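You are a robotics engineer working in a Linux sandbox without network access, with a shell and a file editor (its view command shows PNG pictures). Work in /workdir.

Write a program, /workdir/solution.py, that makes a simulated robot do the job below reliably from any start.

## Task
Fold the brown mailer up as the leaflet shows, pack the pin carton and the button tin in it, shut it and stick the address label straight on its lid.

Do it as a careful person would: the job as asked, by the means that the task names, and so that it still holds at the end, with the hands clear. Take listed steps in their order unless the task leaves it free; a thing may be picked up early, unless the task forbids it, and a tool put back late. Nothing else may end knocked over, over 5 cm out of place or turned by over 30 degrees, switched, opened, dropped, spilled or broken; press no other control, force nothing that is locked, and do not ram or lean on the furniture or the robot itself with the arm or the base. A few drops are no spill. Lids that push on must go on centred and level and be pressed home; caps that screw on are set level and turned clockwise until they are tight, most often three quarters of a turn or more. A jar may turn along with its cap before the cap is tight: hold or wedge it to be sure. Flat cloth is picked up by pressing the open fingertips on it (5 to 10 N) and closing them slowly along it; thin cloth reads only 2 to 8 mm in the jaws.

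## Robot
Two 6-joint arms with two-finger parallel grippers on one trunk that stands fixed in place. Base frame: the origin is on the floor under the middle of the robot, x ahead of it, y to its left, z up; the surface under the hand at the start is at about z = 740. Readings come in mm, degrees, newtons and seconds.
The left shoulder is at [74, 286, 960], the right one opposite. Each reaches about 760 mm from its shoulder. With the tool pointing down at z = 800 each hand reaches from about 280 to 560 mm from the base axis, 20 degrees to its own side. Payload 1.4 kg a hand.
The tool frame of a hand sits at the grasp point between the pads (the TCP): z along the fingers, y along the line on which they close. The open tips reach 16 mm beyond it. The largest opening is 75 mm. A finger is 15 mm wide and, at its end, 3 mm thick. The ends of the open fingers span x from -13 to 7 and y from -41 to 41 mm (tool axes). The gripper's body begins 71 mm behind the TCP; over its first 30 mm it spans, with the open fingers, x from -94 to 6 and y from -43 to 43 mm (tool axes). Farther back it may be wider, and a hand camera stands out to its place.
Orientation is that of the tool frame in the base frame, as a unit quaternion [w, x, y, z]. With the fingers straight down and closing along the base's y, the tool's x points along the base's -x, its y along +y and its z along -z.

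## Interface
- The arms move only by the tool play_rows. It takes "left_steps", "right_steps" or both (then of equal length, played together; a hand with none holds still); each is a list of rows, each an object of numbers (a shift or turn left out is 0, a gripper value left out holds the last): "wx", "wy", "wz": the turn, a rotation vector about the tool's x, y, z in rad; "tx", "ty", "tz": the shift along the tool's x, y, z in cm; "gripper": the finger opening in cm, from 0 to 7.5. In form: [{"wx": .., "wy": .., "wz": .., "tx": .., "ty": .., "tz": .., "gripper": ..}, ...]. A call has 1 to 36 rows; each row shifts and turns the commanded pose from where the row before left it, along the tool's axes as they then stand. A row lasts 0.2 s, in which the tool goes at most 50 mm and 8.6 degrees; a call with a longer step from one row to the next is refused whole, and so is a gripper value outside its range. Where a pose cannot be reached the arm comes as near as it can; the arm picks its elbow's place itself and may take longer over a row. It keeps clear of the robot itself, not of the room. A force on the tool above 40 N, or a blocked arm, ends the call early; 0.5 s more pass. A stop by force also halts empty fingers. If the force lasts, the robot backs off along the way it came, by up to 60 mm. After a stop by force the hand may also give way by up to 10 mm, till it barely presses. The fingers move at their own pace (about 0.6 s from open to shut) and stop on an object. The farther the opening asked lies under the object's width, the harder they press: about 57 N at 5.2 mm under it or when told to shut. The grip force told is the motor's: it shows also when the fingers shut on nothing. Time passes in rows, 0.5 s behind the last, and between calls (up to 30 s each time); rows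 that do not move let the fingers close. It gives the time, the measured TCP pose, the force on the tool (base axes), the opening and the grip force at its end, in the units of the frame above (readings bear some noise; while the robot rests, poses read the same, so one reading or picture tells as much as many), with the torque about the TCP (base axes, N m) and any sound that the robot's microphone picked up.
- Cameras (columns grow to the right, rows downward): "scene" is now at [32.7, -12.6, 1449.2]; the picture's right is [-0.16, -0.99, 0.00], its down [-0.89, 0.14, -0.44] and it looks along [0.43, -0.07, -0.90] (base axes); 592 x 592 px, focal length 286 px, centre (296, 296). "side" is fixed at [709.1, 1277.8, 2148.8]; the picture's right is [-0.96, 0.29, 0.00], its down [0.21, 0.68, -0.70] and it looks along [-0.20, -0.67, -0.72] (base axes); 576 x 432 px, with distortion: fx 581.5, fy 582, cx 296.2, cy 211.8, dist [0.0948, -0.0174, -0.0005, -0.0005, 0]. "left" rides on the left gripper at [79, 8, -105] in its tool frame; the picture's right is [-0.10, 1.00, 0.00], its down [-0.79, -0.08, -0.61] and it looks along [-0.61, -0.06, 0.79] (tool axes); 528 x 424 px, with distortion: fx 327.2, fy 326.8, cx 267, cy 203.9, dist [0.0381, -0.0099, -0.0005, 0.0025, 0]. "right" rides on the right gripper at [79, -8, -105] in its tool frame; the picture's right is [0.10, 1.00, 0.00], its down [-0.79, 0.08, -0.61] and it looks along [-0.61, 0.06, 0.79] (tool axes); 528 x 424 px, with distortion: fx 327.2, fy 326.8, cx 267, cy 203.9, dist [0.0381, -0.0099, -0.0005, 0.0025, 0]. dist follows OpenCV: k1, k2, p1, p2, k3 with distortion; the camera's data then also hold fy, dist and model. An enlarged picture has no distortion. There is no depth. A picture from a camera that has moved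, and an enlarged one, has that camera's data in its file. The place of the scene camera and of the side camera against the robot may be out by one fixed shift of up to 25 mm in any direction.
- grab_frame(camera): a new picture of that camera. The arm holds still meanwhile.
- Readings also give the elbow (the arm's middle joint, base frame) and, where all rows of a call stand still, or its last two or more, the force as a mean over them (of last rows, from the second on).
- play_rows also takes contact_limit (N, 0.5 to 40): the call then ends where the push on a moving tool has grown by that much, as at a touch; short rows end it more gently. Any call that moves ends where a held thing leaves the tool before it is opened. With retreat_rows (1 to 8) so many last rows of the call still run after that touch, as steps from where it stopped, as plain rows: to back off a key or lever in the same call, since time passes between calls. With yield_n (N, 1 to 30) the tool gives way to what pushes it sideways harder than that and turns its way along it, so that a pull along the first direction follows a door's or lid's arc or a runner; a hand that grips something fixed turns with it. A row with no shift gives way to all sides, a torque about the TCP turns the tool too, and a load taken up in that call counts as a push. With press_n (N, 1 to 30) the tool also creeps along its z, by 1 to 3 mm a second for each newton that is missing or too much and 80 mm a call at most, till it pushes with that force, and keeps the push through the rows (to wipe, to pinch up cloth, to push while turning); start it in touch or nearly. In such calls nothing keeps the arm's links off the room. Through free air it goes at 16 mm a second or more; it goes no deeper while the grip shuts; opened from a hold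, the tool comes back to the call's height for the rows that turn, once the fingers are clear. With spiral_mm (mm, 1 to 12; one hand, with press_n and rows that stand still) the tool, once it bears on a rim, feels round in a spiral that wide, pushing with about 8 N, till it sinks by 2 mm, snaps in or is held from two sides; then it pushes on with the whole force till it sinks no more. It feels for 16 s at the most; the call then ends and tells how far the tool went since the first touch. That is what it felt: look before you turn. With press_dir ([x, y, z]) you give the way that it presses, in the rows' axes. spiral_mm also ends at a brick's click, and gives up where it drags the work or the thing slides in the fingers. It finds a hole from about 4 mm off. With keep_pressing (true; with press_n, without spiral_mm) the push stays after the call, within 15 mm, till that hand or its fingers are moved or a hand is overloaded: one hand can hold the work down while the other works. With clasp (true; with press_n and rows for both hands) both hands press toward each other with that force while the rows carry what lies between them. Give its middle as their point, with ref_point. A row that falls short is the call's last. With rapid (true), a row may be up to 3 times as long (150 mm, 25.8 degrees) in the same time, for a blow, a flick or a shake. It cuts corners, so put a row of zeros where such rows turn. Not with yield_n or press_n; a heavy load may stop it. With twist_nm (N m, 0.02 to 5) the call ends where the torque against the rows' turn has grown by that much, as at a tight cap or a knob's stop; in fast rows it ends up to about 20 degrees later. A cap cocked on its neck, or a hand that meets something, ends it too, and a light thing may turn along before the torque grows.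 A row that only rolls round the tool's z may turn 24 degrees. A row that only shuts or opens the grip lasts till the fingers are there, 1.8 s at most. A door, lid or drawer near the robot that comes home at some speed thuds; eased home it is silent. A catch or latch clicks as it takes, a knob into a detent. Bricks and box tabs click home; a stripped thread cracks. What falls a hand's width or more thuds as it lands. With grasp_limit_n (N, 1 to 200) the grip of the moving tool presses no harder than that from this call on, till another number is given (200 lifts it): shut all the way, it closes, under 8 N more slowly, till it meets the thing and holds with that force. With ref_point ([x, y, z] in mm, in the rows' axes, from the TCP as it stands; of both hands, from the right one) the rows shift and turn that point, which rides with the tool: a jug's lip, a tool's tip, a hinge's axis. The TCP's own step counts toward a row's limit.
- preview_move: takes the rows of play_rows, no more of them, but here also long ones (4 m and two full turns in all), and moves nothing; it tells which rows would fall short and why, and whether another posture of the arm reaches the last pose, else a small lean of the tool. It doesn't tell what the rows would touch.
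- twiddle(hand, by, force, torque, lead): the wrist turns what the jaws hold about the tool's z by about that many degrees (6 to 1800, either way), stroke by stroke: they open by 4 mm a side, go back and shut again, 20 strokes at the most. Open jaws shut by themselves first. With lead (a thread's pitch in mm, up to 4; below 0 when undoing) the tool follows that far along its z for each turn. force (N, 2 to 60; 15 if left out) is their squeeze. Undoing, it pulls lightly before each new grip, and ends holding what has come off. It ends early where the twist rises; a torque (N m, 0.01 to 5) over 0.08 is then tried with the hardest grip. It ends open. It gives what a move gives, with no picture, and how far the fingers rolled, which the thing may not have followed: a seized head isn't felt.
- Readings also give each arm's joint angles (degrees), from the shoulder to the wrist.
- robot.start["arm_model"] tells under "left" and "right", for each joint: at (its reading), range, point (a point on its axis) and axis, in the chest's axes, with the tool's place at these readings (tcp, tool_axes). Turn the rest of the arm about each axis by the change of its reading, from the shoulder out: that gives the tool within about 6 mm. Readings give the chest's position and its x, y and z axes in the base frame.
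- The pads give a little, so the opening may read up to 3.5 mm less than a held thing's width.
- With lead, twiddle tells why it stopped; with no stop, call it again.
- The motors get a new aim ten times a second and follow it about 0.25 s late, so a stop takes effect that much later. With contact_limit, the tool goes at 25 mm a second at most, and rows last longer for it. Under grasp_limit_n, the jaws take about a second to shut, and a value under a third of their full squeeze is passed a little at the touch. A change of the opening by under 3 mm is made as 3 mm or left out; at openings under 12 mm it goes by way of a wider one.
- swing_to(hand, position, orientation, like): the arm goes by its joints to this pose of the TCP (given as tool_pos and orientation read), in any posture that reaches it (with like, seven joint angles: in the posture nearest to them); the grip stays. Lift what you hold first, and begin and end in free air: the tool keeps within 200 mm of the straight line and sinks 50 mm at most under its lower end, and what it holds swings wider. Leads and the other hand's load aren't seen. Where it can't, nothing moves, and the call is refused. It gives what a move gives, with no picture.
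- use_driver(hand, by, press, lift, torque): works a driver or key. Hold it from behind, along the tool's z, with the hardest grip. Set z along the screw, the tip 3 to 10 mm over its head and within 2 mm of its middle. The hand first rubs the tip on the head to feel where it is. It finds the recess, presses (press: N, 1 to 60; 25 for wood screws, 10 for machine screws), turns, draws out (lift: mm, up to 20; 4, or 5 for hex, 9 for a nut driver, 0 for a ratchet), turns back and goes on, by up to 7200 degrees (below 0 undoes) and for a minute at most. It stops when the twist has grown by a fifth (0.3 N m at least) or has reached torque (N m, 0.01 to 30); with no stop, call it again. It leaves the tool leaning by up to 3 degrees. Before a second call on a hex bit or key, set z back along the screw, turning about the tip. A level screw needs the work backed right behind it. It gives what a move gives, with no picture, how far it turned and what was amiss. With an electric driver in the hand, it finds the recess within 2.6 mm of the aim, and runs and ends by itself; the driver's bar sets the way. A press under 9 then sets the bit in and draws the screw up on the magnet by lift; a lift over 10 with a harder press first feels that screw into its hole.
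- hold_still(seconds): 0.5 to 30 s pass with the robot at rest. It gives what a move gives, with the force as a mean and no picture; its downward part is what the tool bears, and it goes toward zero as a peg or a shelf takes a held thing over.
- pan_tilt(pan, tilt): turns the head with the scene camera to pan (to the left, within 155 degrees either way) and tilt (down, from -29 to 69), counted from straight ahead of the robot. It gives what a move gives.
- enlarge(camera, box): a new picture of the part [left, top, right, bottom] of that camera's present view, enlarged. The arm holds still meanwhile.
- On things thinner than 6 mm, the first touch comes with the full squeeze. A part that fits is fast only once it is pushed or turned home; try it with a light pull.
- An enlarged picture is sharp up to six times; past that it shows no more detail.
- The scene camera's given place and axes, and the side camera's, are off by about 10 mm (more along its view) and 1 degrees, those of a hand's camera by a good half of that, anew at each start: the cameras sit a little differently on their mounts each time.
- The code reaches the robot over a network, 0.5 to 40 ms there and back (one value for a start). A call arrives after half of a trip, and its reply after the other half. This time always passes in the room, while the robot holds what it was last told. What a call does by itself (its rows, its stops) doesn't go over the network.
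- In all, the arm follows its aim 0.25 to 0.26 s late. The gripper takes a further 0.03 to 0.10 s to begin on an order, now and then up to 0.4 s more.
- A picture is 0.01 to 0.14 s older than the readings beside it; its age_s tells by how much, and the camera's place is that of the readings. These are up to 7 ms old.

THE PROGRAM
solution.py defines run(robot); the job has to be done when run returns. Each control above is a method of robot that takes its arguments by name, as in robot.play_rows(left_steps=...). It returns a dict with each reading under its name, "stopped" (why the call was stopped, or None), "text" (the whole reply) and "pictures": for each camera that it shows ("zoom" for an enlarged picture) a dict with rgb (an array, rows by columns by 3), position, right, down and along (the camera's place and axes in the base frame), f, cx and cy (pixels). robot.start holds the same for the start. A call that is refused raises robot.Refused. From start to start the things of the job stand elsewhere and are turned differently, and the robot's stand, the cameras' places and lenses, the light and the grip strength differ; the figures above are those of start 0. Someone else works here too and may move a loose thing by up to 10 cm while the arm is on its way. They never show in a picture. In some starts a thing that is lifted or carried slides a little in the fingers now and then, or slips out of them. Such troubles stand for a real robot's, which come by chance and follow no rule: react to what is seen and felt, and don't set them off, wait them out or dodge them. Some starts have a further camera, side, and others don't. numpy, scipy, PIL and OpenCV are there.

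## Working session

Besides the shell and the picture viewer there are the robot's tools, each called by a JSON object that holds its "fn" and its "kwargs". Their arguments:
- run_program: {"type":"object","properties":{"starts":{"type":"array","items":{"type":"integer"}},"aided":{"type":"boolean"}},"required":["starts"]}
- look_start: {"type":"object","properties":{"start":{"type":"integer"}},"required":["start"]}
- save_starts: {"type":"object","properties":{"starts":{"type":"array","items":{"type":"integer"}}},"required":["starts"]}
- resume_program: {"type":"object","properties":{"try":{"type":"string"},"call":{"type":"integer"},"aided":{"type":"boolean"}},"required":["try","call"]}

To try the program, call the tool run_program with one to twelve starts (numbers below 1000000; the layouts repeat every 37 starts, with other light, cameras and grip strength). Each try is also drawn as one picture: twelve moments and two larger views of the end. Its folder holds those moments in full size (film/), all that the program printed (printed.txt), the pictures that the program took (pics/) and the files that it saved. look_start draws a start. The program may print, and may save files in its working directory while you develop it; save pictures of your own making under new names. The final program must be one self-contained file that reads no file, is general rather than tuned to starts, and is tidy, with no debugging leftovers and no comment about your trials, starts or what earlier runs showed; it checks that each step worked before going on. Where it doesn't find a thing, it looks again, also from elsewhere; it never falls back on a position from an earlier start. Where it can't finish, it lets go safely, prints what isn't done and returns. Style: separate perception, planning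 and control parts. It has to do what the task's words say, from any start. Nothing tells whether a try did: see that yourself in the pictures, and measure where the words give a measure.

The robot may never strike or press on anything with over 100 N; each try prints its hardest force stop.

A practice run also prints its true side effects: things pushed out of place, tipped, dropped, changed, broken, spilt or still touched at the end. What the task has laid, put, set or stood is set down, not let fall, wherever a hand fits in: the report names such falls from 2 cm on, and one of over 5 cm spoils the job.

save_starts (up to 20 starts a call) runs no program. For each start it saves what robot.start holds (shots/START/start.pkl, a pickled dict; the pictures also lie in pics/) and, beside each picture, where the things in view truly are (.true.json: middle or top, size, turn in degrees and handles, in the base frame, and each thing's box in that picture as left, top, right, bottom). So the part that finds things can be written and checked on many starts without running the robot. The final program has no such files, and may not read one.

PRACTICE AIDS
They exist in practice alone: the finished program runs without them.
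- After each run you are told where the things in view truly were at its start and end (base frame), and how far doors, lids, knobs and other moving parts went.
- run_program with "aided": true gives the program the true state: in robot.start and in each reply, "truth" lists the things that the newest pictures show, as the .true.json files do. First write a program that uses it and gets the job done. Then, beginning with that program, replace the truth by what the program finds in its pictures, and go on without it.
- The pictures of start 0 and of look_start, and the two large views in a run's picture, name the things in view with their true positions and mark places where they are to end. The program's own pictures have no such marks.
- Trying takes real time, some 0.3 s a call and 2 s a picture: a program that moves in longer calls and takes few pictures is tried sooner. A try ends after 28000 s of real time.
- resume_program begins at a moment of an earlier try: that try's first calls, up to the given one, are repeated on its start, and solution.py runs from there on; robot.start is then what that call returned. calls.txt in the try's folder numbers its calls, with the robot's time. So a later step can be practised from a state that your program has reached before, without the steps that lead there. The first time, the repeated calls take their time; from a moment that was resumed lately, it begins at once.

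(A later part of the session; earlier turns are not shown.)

```bash
cd /workdir && wc src/*.py && cat src/h_job.py src/g_hands.py
```

```text
   339   1923  14066 src/a_geom.py
   166    855   7034 src/b_model.py
   364   2449  19360 src/c_see.py
   172   1304  10148 src/c_track.py
   428   2899  24172 src/d_plan.py
   597   4993  36425 src/e_strokes.py
   180   1146   9921 src/f_control.py
   311   1654  15280 src/g_hands.py
   334   1488  15340 src/h_job.py
  2891  18711 151746 total


# =========================================================================== control: the job

class Job:
    """Does the steps one after the other, and looks after each whether it has worked."""

    def __init__(self, robot):
        self.motion, self.world = Motion(robot), World()
        self.arms = self.motion.arms
        self.planner = Planner(self.world, self.arms)
        self.hands = Hands(self.motion, Eyes(robot, self.arms), self.planner)
        self.lookout = Lookout(self.hands)
        self.packed = []  # the corners of the items in the mailer, against its base
        self.tried = 0  # strokes made so far for the step in hand

    @property
    def mailer(self):
        return self.world.mailer

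    def slide(self, route):
        """Slide the mailer along a route, as far as the hands can go."""
        plan, place = self.planner.tow(route)
        if plan:
            done = self.hands.perform(plan)
        else:
            strokes, place = self.planner.drag(route)
            if not strokes:
                self.planner.shunned.extend(route[1:])
                return
            done = self.hands.drag(strokes)
        if done:
            self.world.mailer = self.mailer.but(place)
        self.lookout.look()

    def attempts(self, count):
        """Count some attempts, with more and more liberty to do things in another way."""
        for attempt in range(count):
            self.planner.whim = 5 * attempt
            yield attempt

    def prepare(self, what, ways, **options):
        """A plan for one of the strokes that ways gives, the mailer being slid to where it can be made."""
        self.planner.shunned.clear()
        for _ in range(10):
            strokes, holds = ways()
            plan = self.planner.here(strokes, holds, **options)
            if plan:
                return plan
            route = self.planner.route(strokes, holds, 24, **options)
            if route is None:
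                break
            self.slide(route)
            self.planner.whim += 3
        raise Trouble("there is no room on the table for " + what)

    def level(self):
        """A mailer that has tipped onto its lid is patted down; if it tips again, its back wall is folded further."""
        for attempt in range(3):
            if self.mailer["rear"] > 4:
                self.hands.perform(self.prepare("setting the mailer down", lambda: (
                    wall_pushes(self.mailer.but(rear=0), "back", 100) if attempt else (pats(self.mailer), None))))
                self.lookout.look()

    def achieve(self, what, done, ways, tries=6):
        """Repeat the strokes that ways gives until done says so."""
        for self.tried in self.attempts(tries):
            self.level()
            if done():
                return
            self.hands.perform(self.prepare(what, ways))
            self.lookout.look()
        if not done():
            raise Trouble(what + " did not work")

    def set_up(self):
        self.lookout.calibrate()
        self.lookout.survey()
        self.lookout.look()

    def lay_out(self):
        """Turn the flat mailer so that its front is about towards the robot; later steps slide it on as they need."""
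        for _ in self.attempts(6):
            route = self.planner.route(front_folds(self.mailer.but(front=45), [59]))
            if route is None or norm((route[-1] - route[0]) * [1, 1, 3]) < 70:
                return
            self.slide(route)

    def raise_walls(self):
        """The back wall is half raised first, as a low lid tips the mailer and an upright one is in the hands' way."""
        def lift(name, least):
            self.achieve(f"lifting the {name} wall", lambda: self.mailer[name] > least,
                         lambda: (lifts(self.mailer, name), None), 8)

        def push(name, least, top):
            self.achieve(f"folding the {name} wall", lambda: self.mailer[name] > least,
                         lambda: wall_pushes(self.mailer, name, top + min(2 * self.tried, 7)))
        lift("back", 27)
        lift("front", 39)
        self.achieve("folding the front wall", lambda: self.mailer["front"] > 62, lambda: (front_folds(self.mailer), None), 4)
        push("back", 42, 100)
        push("front", 75, 149)
        push("back", 83, 149)

    def turn_ears(self):
        for name in ("back_earR", "front_earR", "back_earL", "front_earL"):
            self.achieve("turning an ear in", lambda: self.mailer[name] > 68,
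                         lambda: ear_pushes(self.mailer, name), 6)

    def close_side(self, letter):
        def ways():
            for ear in ("back_ear" + letter, "front_ear" + letter):
                if self.mailer[ear] < 58:
                    return ear_pushes(self.mailer, ear)
            if self.mailer["outer" + letter] < 32:
                return side_lifts(self.mailer, letter)
            lean = self.mailer["back"] + self.mailer["lid"] / 2
            loose = not any(map(self.mailer.side_is_home, "LR"))
            if loose and not 84.5 < lean < 90 and not {self.tried - 2, self.tried - 1} <= settings:
                settings.add(self.tried)
                return back_settings(self.mailer)
            return roll_overs(self.mailer, letter)
        settings = set()
        self.achieve("closing a side", lambda: self.mailer.side_is_home(letter), ways, 10)

    def pack(self, name, x, squeeze):
        """Set an item down in the mailer, x to the right of its middle, holding it with a force of squeeze."""
        def picks(arm):
            plans = {pitch: self.planner.here(item_picks(self.mailer, things[name], pitch, squeeze), spare=[name], arms=[arm])
                     for pitch in ITEM_PITCHES}
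            return {pitch: plan for pitch, plan in plans.items() if plan}

        def ways():
            drops.update({drop: pitch for pitch in pitches for drop in item_drops(self.mailer, name, item_grip(pitch), squeeze, x)})
            return list(drops), None

        def in_place(arm):
            return confirmed or self.lookout.still_at(arm, name, things[name].T)

        things = self.world.things
        for attempt in self.attempts(8):
            before, drops = things[name], {}
            self.lookout.find_item(name)
            confirmed = attempt > 0 and gap(before.T, things[name].T)[0] < 5
            if self.mailer.holds(things[name]):
                item = things.pop(name)
                self.packed.append(apply(inverse(self.mailer.base) @ item.T, item.outline))
                return
            arm = max(self.arms, key=lambda arm: len(picks(arm)))
            pitches = list(picks(arm))
            if pitches:
                drop = self.prepare("packing", ways, spare=ITEMS, arms=[arm])
                self.hands.make_way(arm, self.mailer.base @ drop.stroke.poses)
                pick = picks(arm).get(drops[drop.stroke])
                if pick and self.hands.perform(pick, check=in_place):
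                    self.transfer(name, pick, x, squeeze)
            else:
                plan, shift = self.planner.fetch(name)
                if self.hands.perform(plan, check=in_place):
                    things[name] = things[name].at(frame(shift) @ things[name].T)
        raise Trouble(f"packing the {name} did not work")

    def transfer(self, name, pick, x, squeeze):
        """Carry an item that has been picked up into the mailer; if that cannot be done, put it back."""
        arm, base, item = pick.arm, self.mailer.base, self.world.things.pop(name)
        grip = inverse(item.T) @ base @ pick.stroke.work[-1].pose
        try:
            self.set_down(arm, name, grip, x, squeeze)
            T = arm.pose @ inverse(grip)
            item = item.at(level_frame([*T[:2, 3], bearing(T[:3, 0])], item.T[2, 3]))
        except Trouble:
            self.hands.carry(arm, base @ pick.stroke.poses[-1], item_load(name, grip))
            self.motion.follow(arm, pick.stroke.work[::-1], base)
        finally:
            self.world.things[name] = item
        self.hands.busy.discard(arm)

    def set_down(self, arm, name, grip, x, squeeze):
        """Lower a held item into the mailer and let go of it, unless it slips out on the way."""
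        def holding():
            return abs(arm.opening - ITEMS[name][1]) < 6

        def planned(grip):
            return self.planner.here(item_drops(self.mailer, name, grip, squeeze, x, floor), spare=ITEMS, arms=[arm])

        floor = ITEM_HEIGHT * any((corners[:, 0] * np.sign(x)).max() > 4 for corners in self.packed)
        for _ in range(4):
            plan = planned(grip)
            if not (holding() and plan):
                break
            self.hands.make_way(arm, self.mailer.base @ plan.stroke.poses)
            arrived = self.hands.carry(arm, self.mailer.base @ plan.stroke.poses[0], item_load(name, grip))
            if arrived and self.hands.mailer_stays(arm):
                drop = (planned(self.lookout.grip_on(arm, name, grip)) or plan).stroke
                if holding() and self.motion.follow(arm, [step._replace(opening=0) for step in drop.work], self.mailer.base):
                    self.hands.finish(arm, drop)
                    return
        if arm.opening > 8:
            raise Trouble(f"the {name} cannot be set down")

    def fold_wing(self, letter):
        self.achieve("folding a wing", lambda: self.mailer["wing" + letter] > 90 - 2 * self.tried,
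                     lambda: (wing_folds(self.mailer, letter), wall_holds(self.mailer, self.mailer)), 4)

    def fold_tuck(self):
        """The tuck flap is to keep enough of its fold to be guided in, and enough spring to keep the lid shut."""
        self.achieve("folding the tuck flap", lambda: self.mailer["tuck"] > 57 - self.tried,
                     lambda: tuck_folds(self.mailer, 112 + 3 * self.tried))

    def shut_lid(self):
        def ways():
            if self.mailer["lid"] > 63 and self.mailer["tuck"] > 85:
                return lid_presses(self.mailer), None
            return tuck_ins(self.mailer)
        self.achieve("shutting the lid", lambda: self.mailer["lid"] > 87, ways, 5)

    def take_label(self):
        """Peel the label off its feeder; gives the hand's grip on it and the plan for pressing it on, or None."""
        def picks(arm):
            plans = {grip: self.planner.here(label_picks(self.mailer, label, grip), spare=["feeder"], arms=[arm])
                     for grip in LABEL_GRIPS}
            return {grip: plan for grip, plan in plans.items() if plan}

        def ways():
            lays.update({lay: grip for grip in grips for lay in label_lays(self.mailer, grip, grips[grip].stroke.merit)})
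            return label_dabs(self.mailer, [(0, 22)]), list(lays)

        def in_place(arm):
            return self.tried > 0 and gap(before, label)[0] < 5 or self.lookout.still_at(arm, "label", label)

        before = self.world.label
        self.lookout.find_label()
        label, lays = self.world.label, {}
        arm = max(self.arms, key=lambda arm: len(picks(arm)))
        grips = picks(arm)
        if not grips:
            raise Trouble("the label is out of reach")
        plan = self.prepare("sticking the label on", ways, arms=[self.planner.other(arm)])
        pick = picks(arm).get(lays[plan.hold])
        if pick and (self.hands.perform(pick, check=in_place) or arm.opening < 3):
            return lays[plan.hold], plan
        return None

    def lay_label(self, grip, plan):
        """Bring the held label square over its place, lay it on and press it, and let go; False if it is not in the hand."""
        presser, press, arm, lay = plan
        move, load = np.eye(4), TIP + [[-30, 0, LABEL_FREE], [30, 0, LABEL_FREE]]
        for _ in range(3):
            self.hands.make_way(arm, self.mailer.base @ lay.poses)
            if self.hands.carry(arm, self.mailer.base @ lay.poses[0], load) and self.hands.mailer_stays(arm):
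                break
        self.hands.travel(presser, self.planner.vantage(presser, 20))
        for _ in range(5):
            self.motion.follow(arm, [lay.work[1]._replace(exact=False)], move @ self.mailer.base)
            label = self.lookout.label_in(arm, grip)
            if label is None:
                self.hands.back_off(arm)
                return False
            more = squaring(self.mailer, label)
            far, angle = gap(label, more @ label)
            if far < 4 and angle < 1.2:
                break
            move = blend(move, more @ move, 0.8)
        if self.hands.work(arm, lay.work[2:], move):
            pressing = self.hands.begin(presser, press)
            self.hands.finish(arm, lay, move)
            if pressing:
                self.hands.finish(presser, press)
        return True

    def stick_label(self):
        spots, taken = list(product((-18, 18), (34, 17, 0, -17, -35))), None
        for self.tried in self.attempts(5):
            if self.lookout.label_on_lid() is None:
                try:
                    taken = self.take_label()
                except Trouble:
                    if not taken:  # else it may still cling to a finger
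                        raise
                if taken:
                    self.lay_label(*taken)
                self.lookout.look()
            elif self.hands.perform(self.prepare("pressing the label on", lambda: (label_dabs(self.mailer, spots), None))):
                self.lookout.look()
                label = self.lookout.label_on_lid()
                if label is not None and abs(bearing(label[:3, 0])) < 6:
                    return
                break
        raise Trouble("the label does not lie straight on the lid")

    def stand_clear(self):
        self.hands.let_go()
        for arm in self.arms:
            self.hands.go(arm, self.planner.parked(arm))

    def steps(self):
        """What is to be done, in the leaflet's order."""
        return {
            "finding the things": self.set_up,
            "laying the mailer out": self.lay_out,
            "raising the front and back walls": self.raise_walls,
            "turning the ears in": self.turn_ears,
            "closing the left side": lambda: self.close_side("L"),
            "closing the right side": lambda: self.close_side("R"),
            "packing the button tin": lambda: self.pack("button tin", 34, 12),
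            "packing the pin carton": lambda: self.pack("pin carton", -32, 6),
            "folding the right wing": lambda: self.fold_wing("R"),
            "folding the tuck flap": self.fold_tuck,
            "folding the left wing": lambda: self.fold_wing("L"),
            "shutting the lid": self.shut_lid,
            "sticking the label on": self.stick_label,
< truncated lines 323-355 >
...world, planner.arms, planner.busy

    def way_to(self, arm, goal, opening, load=None):
        """Rows that lead through free air to the joint readings goal; the other arm is parked if it bars the way."""
        try:
            return np.vstack([arm.aim, self.planner.path(arm, goal, opening, load)])
        except Trouble:
            other = self.planner.other(arm)
            if other in self.busy:
                raise
            self.motion.glide(other, self.planner.path(other, self.planner.parked(other), other.opening), other.opening)
            return np.vstack([arm.aim, self.planner.path(arm, goal, opening, load)])

    def travel(self, arm, goal, opening=75):
        """Take an arm through free air to the joint readings goal."""
        for _ in range(2):
            if np.abs(goal - arm.aim).max() < 1e-3:
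                return
            narrow = min(opening, arm.opening)
            rows = self.way_to(arm, goal, narrow)
            if self.motion.glide(arm, np.vstack([rows[1:], goal]), [narrow] * (len(rows) - 1) + [opening]):
                return self.motion.trim(arm, 0.7)
            self.motion.glide(arm, rows[norm(rows - arm.q).argmin()::-1][:4], narrow)
        raise Trouble(f"the {arm.hand} arm is blocked")

    def carry(self, arm, pose, load):
        """Take a hand and the points of its load to a pose; False if the robot stopped on the way."""
        self.busy.add(arm)
        return self.motion.glide(arm, self.way_to(arm, arm.reach(pose)[0], arm.opening, load)[1:], 0, carrying=True)

    def park(self, arm):
        self.travel(arm, self.planner.parked(arm))

    def make_way(self, arm, poses):
        """Park the other arm if it stands where an arm is to go."""
        other = self.planner.other(arm)
        if other not in self.busy and apart(arm.balls(arm.reach(poses)[0], 75), other.standing).min() < 50:
            self.park(other)

    def go(self, arm, goal):
        self.make_way(arm, arm.pose_at(goal))
        self.travel(arm, goal)

    def back_off(self, arm):
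        """Let go, and draw the fingers out the way they point."""
        opening = min(75, arm.opening + 16) if arm.opening > 1.2 else 0
        self.busy.discard(arm)
        for _ in range(3):
            out = frame(15 * EZ) @ arm.aimed @ frame(-65 * EZ)
            self.motion.play({arm: [(arm.aim, opening)] * 3})
            if self.motion.glide(arm, arm.reach(between(arm.aimed, out, 12, 6))[0], opening):
                return

    def let_go(self):
        for arm in sorted(self.busy, key=lambda arm: -arm.pose[2, 3]):
            self.back_off(arm)

    def work(self, arm, steps, move=np.eye(4)):
        """Follow steps that are given against the mailer's base, displaced by a move, and back off if that fails."""
        done = self.motion.follow(arm, steps, move @ self.world.mailer.base)
        if not done:
            self.back_off(arm)
        return done

    def mailer_stays(self, arm):
        """Glance at the mailer before a hand touches it; False if it has been moved by more than a stroke can allow for."""
        before = self.world.mailer
        views = [self.eyes.view("scene", widened(before.corners, 110)), self.eyes.view(arm.hand)]
        self.world.mailer = displaced(views, before)
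        return self.world.mailer.offset(before) < 18

    def begin(self, arm, stroke, check=None):
        """Bring a hand to a stroke's first step and, if check agrees there, do its work; if False, the hand is clear."""
        try:
            self.travel(arm, arm.reach(self.world.mailer.base @ stroke.poses[0])[0], stroke.openings[0])
        except Trouble:
            return False
        if check and not check(arm):
            return False
        self.busy.add(arm)
        return self.work(arm, stroke.work[1:])

    def finish(self, arm, stroke, move=np.eye(4)):
        done = self.work(arm, stroke.leave, move)
        self.busy.discard(arm)
        return done

    def perform(self, plan, check=None):
        """Do a stroke, with the other hand holding the mailer or out of the way; False if it was broken off.

        check tells a hand that has come near whether its goal is still in place, if that is not the mailer.
        """
        world, before, (arm, stroke, helper, hold) = self.world, self.world.mailer, plan
        check = check or self.mailer_stays

        def expect(step):
            folds = step.shape.folds if step.shape else {}
            world.mailer = world.mailer.but(**{name: angle for name, angle in folds.items() if angle != before[name]})

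        self.make_way(helper or arm, before.base @ (hold or stroke).poses)
        if hold:
            if not self.begin(helper, hold, check):
                return False
            expect(hold.work[-1])
        pressed = hold and len(hold.footing)
        done = self.begin(arm, stroke, None if pressed else check) and self.finish(arm, stroke)
        if done:
            expect(stroke.leave[-1])
        if hold:
            self.make_way(helper, before.base @ hold.poses)
            self.finish(helper, hold)
            expect(hold.leave[-1])
        world.mailer = world.mailer.but(heel=0)
        return done

    def drag(self, strokes):
        """Slide the mailer under the fingertips of both hands."""
        self.make_way(self.arms[0], self.world.mailer.base @ strokes[self.arms[0]].poses[:3])
        pressing = list(takewhile(lambda arm: self.begin(arm, strokes[arm], self.mailer_stays), self.arms))
        base = self.world.mailer.base

        def catching_up(arm):
            last, rest = strokes[arm].leave[-4:-2]
            lag = (apply(last.pose, TIP) - apply(inverse(base) @ arm.pose, TIP)) * [1, 1, 0]
            return [last._replace(pose=frame(unit(lag) * min(norm(lag), 30)) @ last.pose), rest]
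        done = (len(pressing) == 2 and self.motion.follow_together({arm: strokes[arm].leave[:-3] for arm in pressing}, base)
                and self.motion.follow_together({arm: catching_up(arm) for arm in pressing}, base))
        for arm in pressing:
            if done:
                self.work(arm, strokes[arm].leave[-2:])
            else:
                self.back_off(arm)
        self.busy.clear()
        return done


# =========================================================================== control: looking about

class Lookout:
    """Brings the cameras to where they see something, and keeps the world up to date."""

    def __init__(self, hands):
        self.eyes, self.hands, self.planner, self.world, self.arms = hands.eyes, hands, hands.planner, hands.world, hands.arms
        self.seen = None  # the mailer at the last look

    def watch(self, aside=0):
        """Put both hands where their cameras overlook the mailer."""
        goals = {arm: self.planner.vantage(arm, aside) for arm in self.arms}
        for arm in sorted(goals, key=lambda arm: -apart(arm.balls(goals[arm], 75), self.planner.other(arm).standing)[0]):
            self.hands.go(arm, goals[arm])

    def overviews(self):
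        """Views of the table, first from the fixed cameras and then from the hands as they go over it."""
        for camera in self.eyes.fixed:
            yield self.eyes.view(camera, rectangle(700, 1400) + [500, 0, TABLE])
        for (x, y), arm in product(((430, 330), (430, 80), (300, 480), (560, 400)), self.arms):
            self.hands.go(arm, self.planner.looks_down(arm, np.array([x, y * arm.side, TABLE]), (400, 460))[0])
            yield self.eyes.view(arm.hand)

    def find_blank(self):
        found = []
        for view in self.overviews():
            found.append(locate([view], Mailer([410, 40, 0]), 270, 180))
            mailer, share = max(found, key=lambda each: each[1])
            if share > (0.6 if len(found) < 5 else 0.35):
                return mailer
        raise Trouble("the mailer is not to be seen")

    def sight_blank(self, camera, within):
        """A camera's frame against the flat mailer, with its covariance."""
        mailer = self.world.mailer
        view = self.eyes.view(camera, widened(mailer.corners, within) if camera in self.eyes.fixed else None)
        view.T = mailer.base @ inverse(locate([view], mailer, within, 0)[0].base) @ view.T
        spread = camera_by_blank(view, mailer)
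        return inverse(mailer.base) @ view.T, spread

    def blank_in_scene(self):
        """The flat mailer as the scene camera sees it."""
        view = self.eyes.view("scene", widened(self.world.mailer.corners, 130))
        return locate([view], self.world.mailer, 130, 0)[0]

    def calibrate(self):
        """Measure the errors of the arms and of the cameras, with the flat mailer as the target, which has to lie still."""
        world = self.world
        for _ in range(3):
            self.watch()
            world.mailer = self.find_blank()
            self.hands.park(self.arms[1])
            before = self.blank_in_scene()
            self.measure_arms()
            if self.blank_in_scene().offset(before) < 12:
                break
        for name in self.eyes.fixed:
            self.eyes.fixed[name] = world.mailer.base @ self.sight_blank(name, 60)[0]
        self.seen = world.mailer

    def measure_arms(self):
        world, sightings = self.world, []
        for arm in self.arms:
            for count, q in enumerate(self.planner.round_trip(arm, apply(world.mailer.base, 50 * EY), 12)):
                self.hands.travel(arm, q)
                camera, spread = self.sight_blank(arm.hand, 90 if count < 4 else 45)
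                if spread is not None:
                    sightings.append(Sighting(arm, arm.q, arm.way, camera, spread))
                    if count in (0, 3):
                        world.mailer = calibrate(self.arms, sightings, world.mailer)
            self.hands.park(arm)
        world.mailer = calibrate(self.arms, sightings, world.mailer)

    def survey(self):
        """Find the table's edge and all that stands on it."""
        views = list(islice(self.overviews(), len(self.eyes.fixed) + 2))
        self.world.edge = find_table_edge(views)
        self.world.things["leaflet"] = find_leaflet(views) or self.world.things["leaflet"]
        self.find_label()
        for name in ITEMS:
            self.find_item(name)

    def spot(self, view, name, near, within):
        view.hide(self.world.things["leaflet"])
        return find_thing(view, name, near, within)

    def find(self, name, z, last, tolerance):
        """Frame of a thing, which is looked for from close by: where it was last seen, then wherever it seems to be."""
        def guesses():
            if last is not None:
                yield np.r_[last[:2, 3], z]
            for view in self.overviews():
                T, error = self.spot(view, name, [420, 0, z], 680)
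                if error < 18:
                    yield T[:3, 3]

        for near in guesses():
            arm = min(self.arms, key=lambda arm: norm(arm.shoulder - near))
            for q in self.planner.looks_down(arm, near, (240, 290)):
                self.hands.go(arm, q)
                view = self.eyes.view(arm.hand, widened(near[None], 130))
                T, error = self.spot(view, name, near, 150)
                if error < tolerance:
                    fitted, share = fit_thing([view], name, T, [0, 0, 3, 5, 5, 0])
                    if share > 0.6:
                        return fitted if name in ITEMS else T
        raise Trouble(f"the {name} is not to be seen")

    def find_item(self, name):
        world, last = self.world, self.world.things.get(name)
        packed = last is not None and world.mailer.holds(last)
        T = self.find(name, TABLE + ITEM_HEIGHT / 2 + CARD * packed, last and last.T, 16)
        world.things[name] = Prism(T, rectangle(*ITEMS[name]), ITEM_HEIGHT)

    def find_label(self):
        world = self.world
        world.label = self.find("label", TABLE + FEEDER_HEIGHT, world.label, 5)
        world.things["feeder"] = Prism(world.label @ frame([0, 28, -FEEDER_HEIGHT / 2]), rectangle(120, 143), FEEDER_HEIGHT)

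    def still_at(self, arm, name, T):
        """Whether a hand that has come near a thing sees it where it was."""
        seen, share = fit_thing([self.eyes.view(arm.hand, widened(T[None, :3, 3], 110))], name, T, [0, 0, 8, 15, 15, 0])
        far, angle = gap(T, seen)
        return share > 0.6 and far < (9 if name in ITEMS else 16) and angle < 9

    def grip_on(self, arm, name, grip):
        """The tool's frame against the item that it holds, which may have slid between the fingers."""
        view, T = self.eyes.view(arm.hand), arm.pose @ inverse(grip)
        away = np.sign((T - view.T)[:3, 3] @ T[:3, 0])  # the far half of its top mirrors the room
        view.hide(Prism(T @ frame(40 * away * EX), rectangle(90, 70), ITEM_HEIGHT))
        seen, share = fit_thing([view], name, T, [0, 1.5, 0, 8, 1, 2])
        return inverse(seen) @ arm.pose if share > 0.6 else grip

    def label_in(self, arm, grip):
        """Frame of the label that a hand holds over the mailer, or None if it is not there."""
        world, T = self.world, arm.pose @ inverse(peeled(0, 0, *grip))
        points = widened(np.vstack([world.mailer.corners, T[:3, 3]]), 40)
        views = [self.eyes.view(camera, points) for camera in self.eyes.lenses if camera != arm.hand]
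        box = fit_shape(views, world.mailer, {}, (4, 3, 2))
        T, share = fit_thing(views, "label", T, [6, 3, 6, 8, 8, 5])
        return world.mailer.base @ inverse(box.base) @ T if share > 0.6 else None

    def label_on_lid(self):
        """Frame of the label against its place on the lid, or None if it is not seen there."""
        seat = self.world.mailer.base @ label_seat(self.world.mailer)
        views = [self.eyes.view(camera, widened(seat[None, :3, 3], 110)) for camera in self.eyes.lenses]
        T, share = fit_thing(views, "label", seat, [0, 0, 8, 15, 15, 2])
        return inverse(seat) @ T if share > 0.6 and gap(seat, T)[0] < 60 else None

    def look(self):
        """See where the mailer is and how it is folded; if it is not made out, look again from elsewhere."""
        world, around, best = self.world, 60, (0.6, None)
        for aside in (0, 20, -25, 35, 0):
            self.watch(aside)
            views = [self.eyes.view(camera, widened(world.mailer.corners, around)) for camera in self.eyes.lenses]
            mailer, share = track(views, self.seen, world.mailer)
            if share > 0.75 and mailer.offset(world.mailer) < 70 and around == 60:
                best = share, mailer
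                break
            if share > 0.6:
                best, world.mailer, around = max(best, (share, mailer), key=lambda each: each[0]), world.mailer.but(mailer.place), 60
            else:
                world.mailer, around = locate(views, world.mailer, 240, 180)[0], 220 if around == 60 else 60
        if best[1] is None:
            raise Trouble("the mailer cannot be made out")
        self.seen = world.mailer = best[1]
```

```bash
cd /workdir && cat src/b_model.py
```

```text
# =========================================================================== the things of the job

TABLE = 740.0
TABLE_FRICTION = 0.62
CARD = 2.8
CREASE_SPRING = 0.0115  # N mm for each degree and each mm of a crease's length
ITEM_HEIGHT = 17.0
ITEMS = {"pin carton": (90, 52), "button tin": (80, 50)}
LABEL = (60, 85)
FEEDER_HEIGHT = 75.0


def mirrored(half):
    return half + [(-x, y) for x, y in reversed(half)]


def blank_panels():
    """The flat blank, x to its right and y to its back: name -> (parent, point on the crease, outward, outline)."""
    panels = {
        "base": (None, (0, 0), (0, 1), mirrored([(93.3, -54), (93.3, 54)])),
        "front": ("base", (0, -54), (0, -1),
                  mirrored([(3, -101), (8, -104), (11, -111.6), (89.9, -111.6), (89.9, -54)])),
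        "back": ("base", (0, 54), (0, 1), mirrored([(89.9, 54), (89.9, 112)])),
        "lid": ("back", (0, 112), (0, 1), mirrored([(82.3, 112), (82.3, 216.6)])),
        "tuck": ("lid", (0, 216.6), (0, 1),
                 mirrored([(77.5, 216.6), (77.5, 247), (75.7, 256), (70.5, 263.5), (63, 267.5), (55, 268.7)])),
    }
    ear = [(89.9, 57.6), (137, 57.6), (140.3, 61), (140.3, 95), (115, 108.7), (89.9, 110.2)]
    for letter, s in (("R", 1), ("L", -1)):
        sided = {
            "outer": ("base", (93.3, 0), [(93.3, -55.6), (151.2, -55.6), (151.2, 55.6), (93.3, 55.6)]),
            "top": ("outer" + letter, (151.2, 0), [(151.2, -51.5), (158.1, -51.3), (158.1, 51.3), (151.2, 51.5)]),
            "inner": ("top" + letter, (158.1, 0), [(158.1, -51.3), (215.2, -49), (215.2, 49), (158.1, 51.3)]),
            "back_ear": ("back", (89.9, 83), ear),
            "front_ear": ("front", (89.9, -83), [(x, -y) for x, y in reversed(ear)]),
            "wing": ("lid", (82.3, 164), [(82.3, 115.5), (92, 117.1), (100, 121.1), (108, 127.3), (118, 138.6),
                                          (131.4, 158), (131.4, 193.3), (82.3, 210.6)]),
        }
        for name, (parent, (x, y), outline) in sided.items():
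            panels[name + letter] = (parent, (s * x, y), (s, 0), [(s * a, b) for a, b in outline][::s])
    return {name: (parent, np.r_[point, 0.0], np.r_[outward, 0.0], np.c_[outline, np.zeros(len(outline))])
            for name, (parent, point, outward, outline) in panels.items()}


PANELS = blank_panels()
HULLS = {name: outline[cv2.convexHull(outline[:, :2].astype(np.float32), returnPoints=False).ravel()]
         for name, (_, _, _, outline) in PANELS.items()}
BOUNDS = np.stack([np.pad(bounds(hull), ((12 - len(hull), 0), (0, 0)), "edge") for hull in HULLS.values()], 1)


def among(names):
    """For each panel, whether it is one of the names."""
    return np.array([name in names for name in PANELS])


def hanging_on(name):
    """A panel and all that turn with it."""
    return [name] + [each for child in PANELS if PANELS[child][0] == name for each in hanging_on(child)]


def crease_length(name):
    _, _, outward, outline = PANELS[name]
    return np.ptp(outline @ np.cross(outward, EZ))


def side_panels(letter):
    return [name + letter for name in ("outer", "top", "inner", "front_ear", "back_ear")]


def side_at_home(letter):
    """The folds that a side fixes once its tabs are in their slots."""
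    return dict(zip(side_panels(letter), (90, 82, 98, 90, 90)), front=90, back=90)


class Mailer:
    """Where the mailer lies (x, y, yaw) and how far each crease is folded (degrees).

    Beside the creases, heel is how far the base is tipped to its right, and rear how far to its back.
    """

    def __init__(self, place, **folds):
        self.place = np.array(place, float)
        self.folds = {**dict.fromkeys([*PANELS, "heel", "rear"], 0.0), **folds}
        self.base = level_frame(self.place, TABLE + CARD / 2)
        self.known = {"base": about(93.3 * np.sign(self["heel"]) * EX, EY, self["heel"]) @ about(54 * EY, -EX, self["rear"])}

    def __getitem__(self, name):
        return self.folds[name]

    def but(self, place=None, **folds):
        return Mailer(self.place if place is None else place, **{**self.folds, **folds})

    def towards(self, other, count):
        """Shapes that lead in equal steps to another one."""
        return [self.but(**{name: self[name] + (other[name] - self[name]) * (i + 1) / count for name in self.folds})
                for i in range(count)]

    def offset(self, other):
        """How far at most the base's corners lie from those of another mailer."""
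        return norm(apply(self.base, HULLS["base"]) - apply(other.base, HULLS["base"])).max()

    def slope(self, name):
        """Degrees between a panel and the table."""
        return np.degrees(np.arccos(np.clip(self.folded(name)[2, 2], -1, 1)))

    def folded(self, name):
        """Frame that takes a panel's points from the flat blank to where they are against the base."""
        if name not in self.known:
            parent, point, outward, _ = PANELS[name]
            self.known[name] = self.folded(parent) @ about(point, [outward[1], -outward[0], 0], self[name])
        return self.known[name]

    def crease(self, name):
        """Frame on a panel's crease, against the base: x along it, y where the panel lies unfolded, z inward."""
        parent, point, outward, _ = PANELS[name]
        return self.folded(parent) @ frame(point, np.c_[[outward[1], -outward[0], 0], outward, EZ])

    @cached_property
    def frames(self):
        return np.array([self.folded(name) for name in PANELS])

    @cached_property
    def planes(self):
        return np.einsum("kpi,pij->kpj", BOUNDS, np.linalg.inv(self.frames))

    @cached_property
    def own_corners(self):
        return np.vstack([apply(self.folded(name), hull) for name, hull in HULLS.items()])

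    @property
    def corners(self):
        return apply(self.base, self.own_corners)

    @cached_property
    def flat(self):
        """For each panel, whether it lies on the table."""
        return np.array([abs(hull @ T[2, :3] + T[2, 3]).max() < 8 for T, hull in zip(self.frames, HULLS.values())])

    def distances(self, points):
        """For each panel, how far points that are given against the base lie from it."""
        return outside(self.planes, CARD, points)

    def distance(self, points):
        return self.distances(apply(inverse(self.base), points)).min(0)

    def side_is_home(self, letter):
        return self["outer" + letter] > 80 and self["top" + letter] + self["inner" + letter] > 168

    def holds(self, item):
        corners = apply(inverse(self.base) @ item.T, item.outline)
        return (np.abs(corners) < [90, 58, 45]).all()


class World:
    """What is known of the table and of the things on it."""

    def __init__(self):
        self.mailer = self.label = None
        self.things = {"leaflet": Prism(frame([800, 0, 890]), rectangle(340, 900), 300)}
        self.edge = np.array([1, 0, -330.0])

    def on_table(self, points):
        """How far points lie behind the table's near edge."""
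        return points[..., :2] @ self.edge[:2] + self.edge[2]
```

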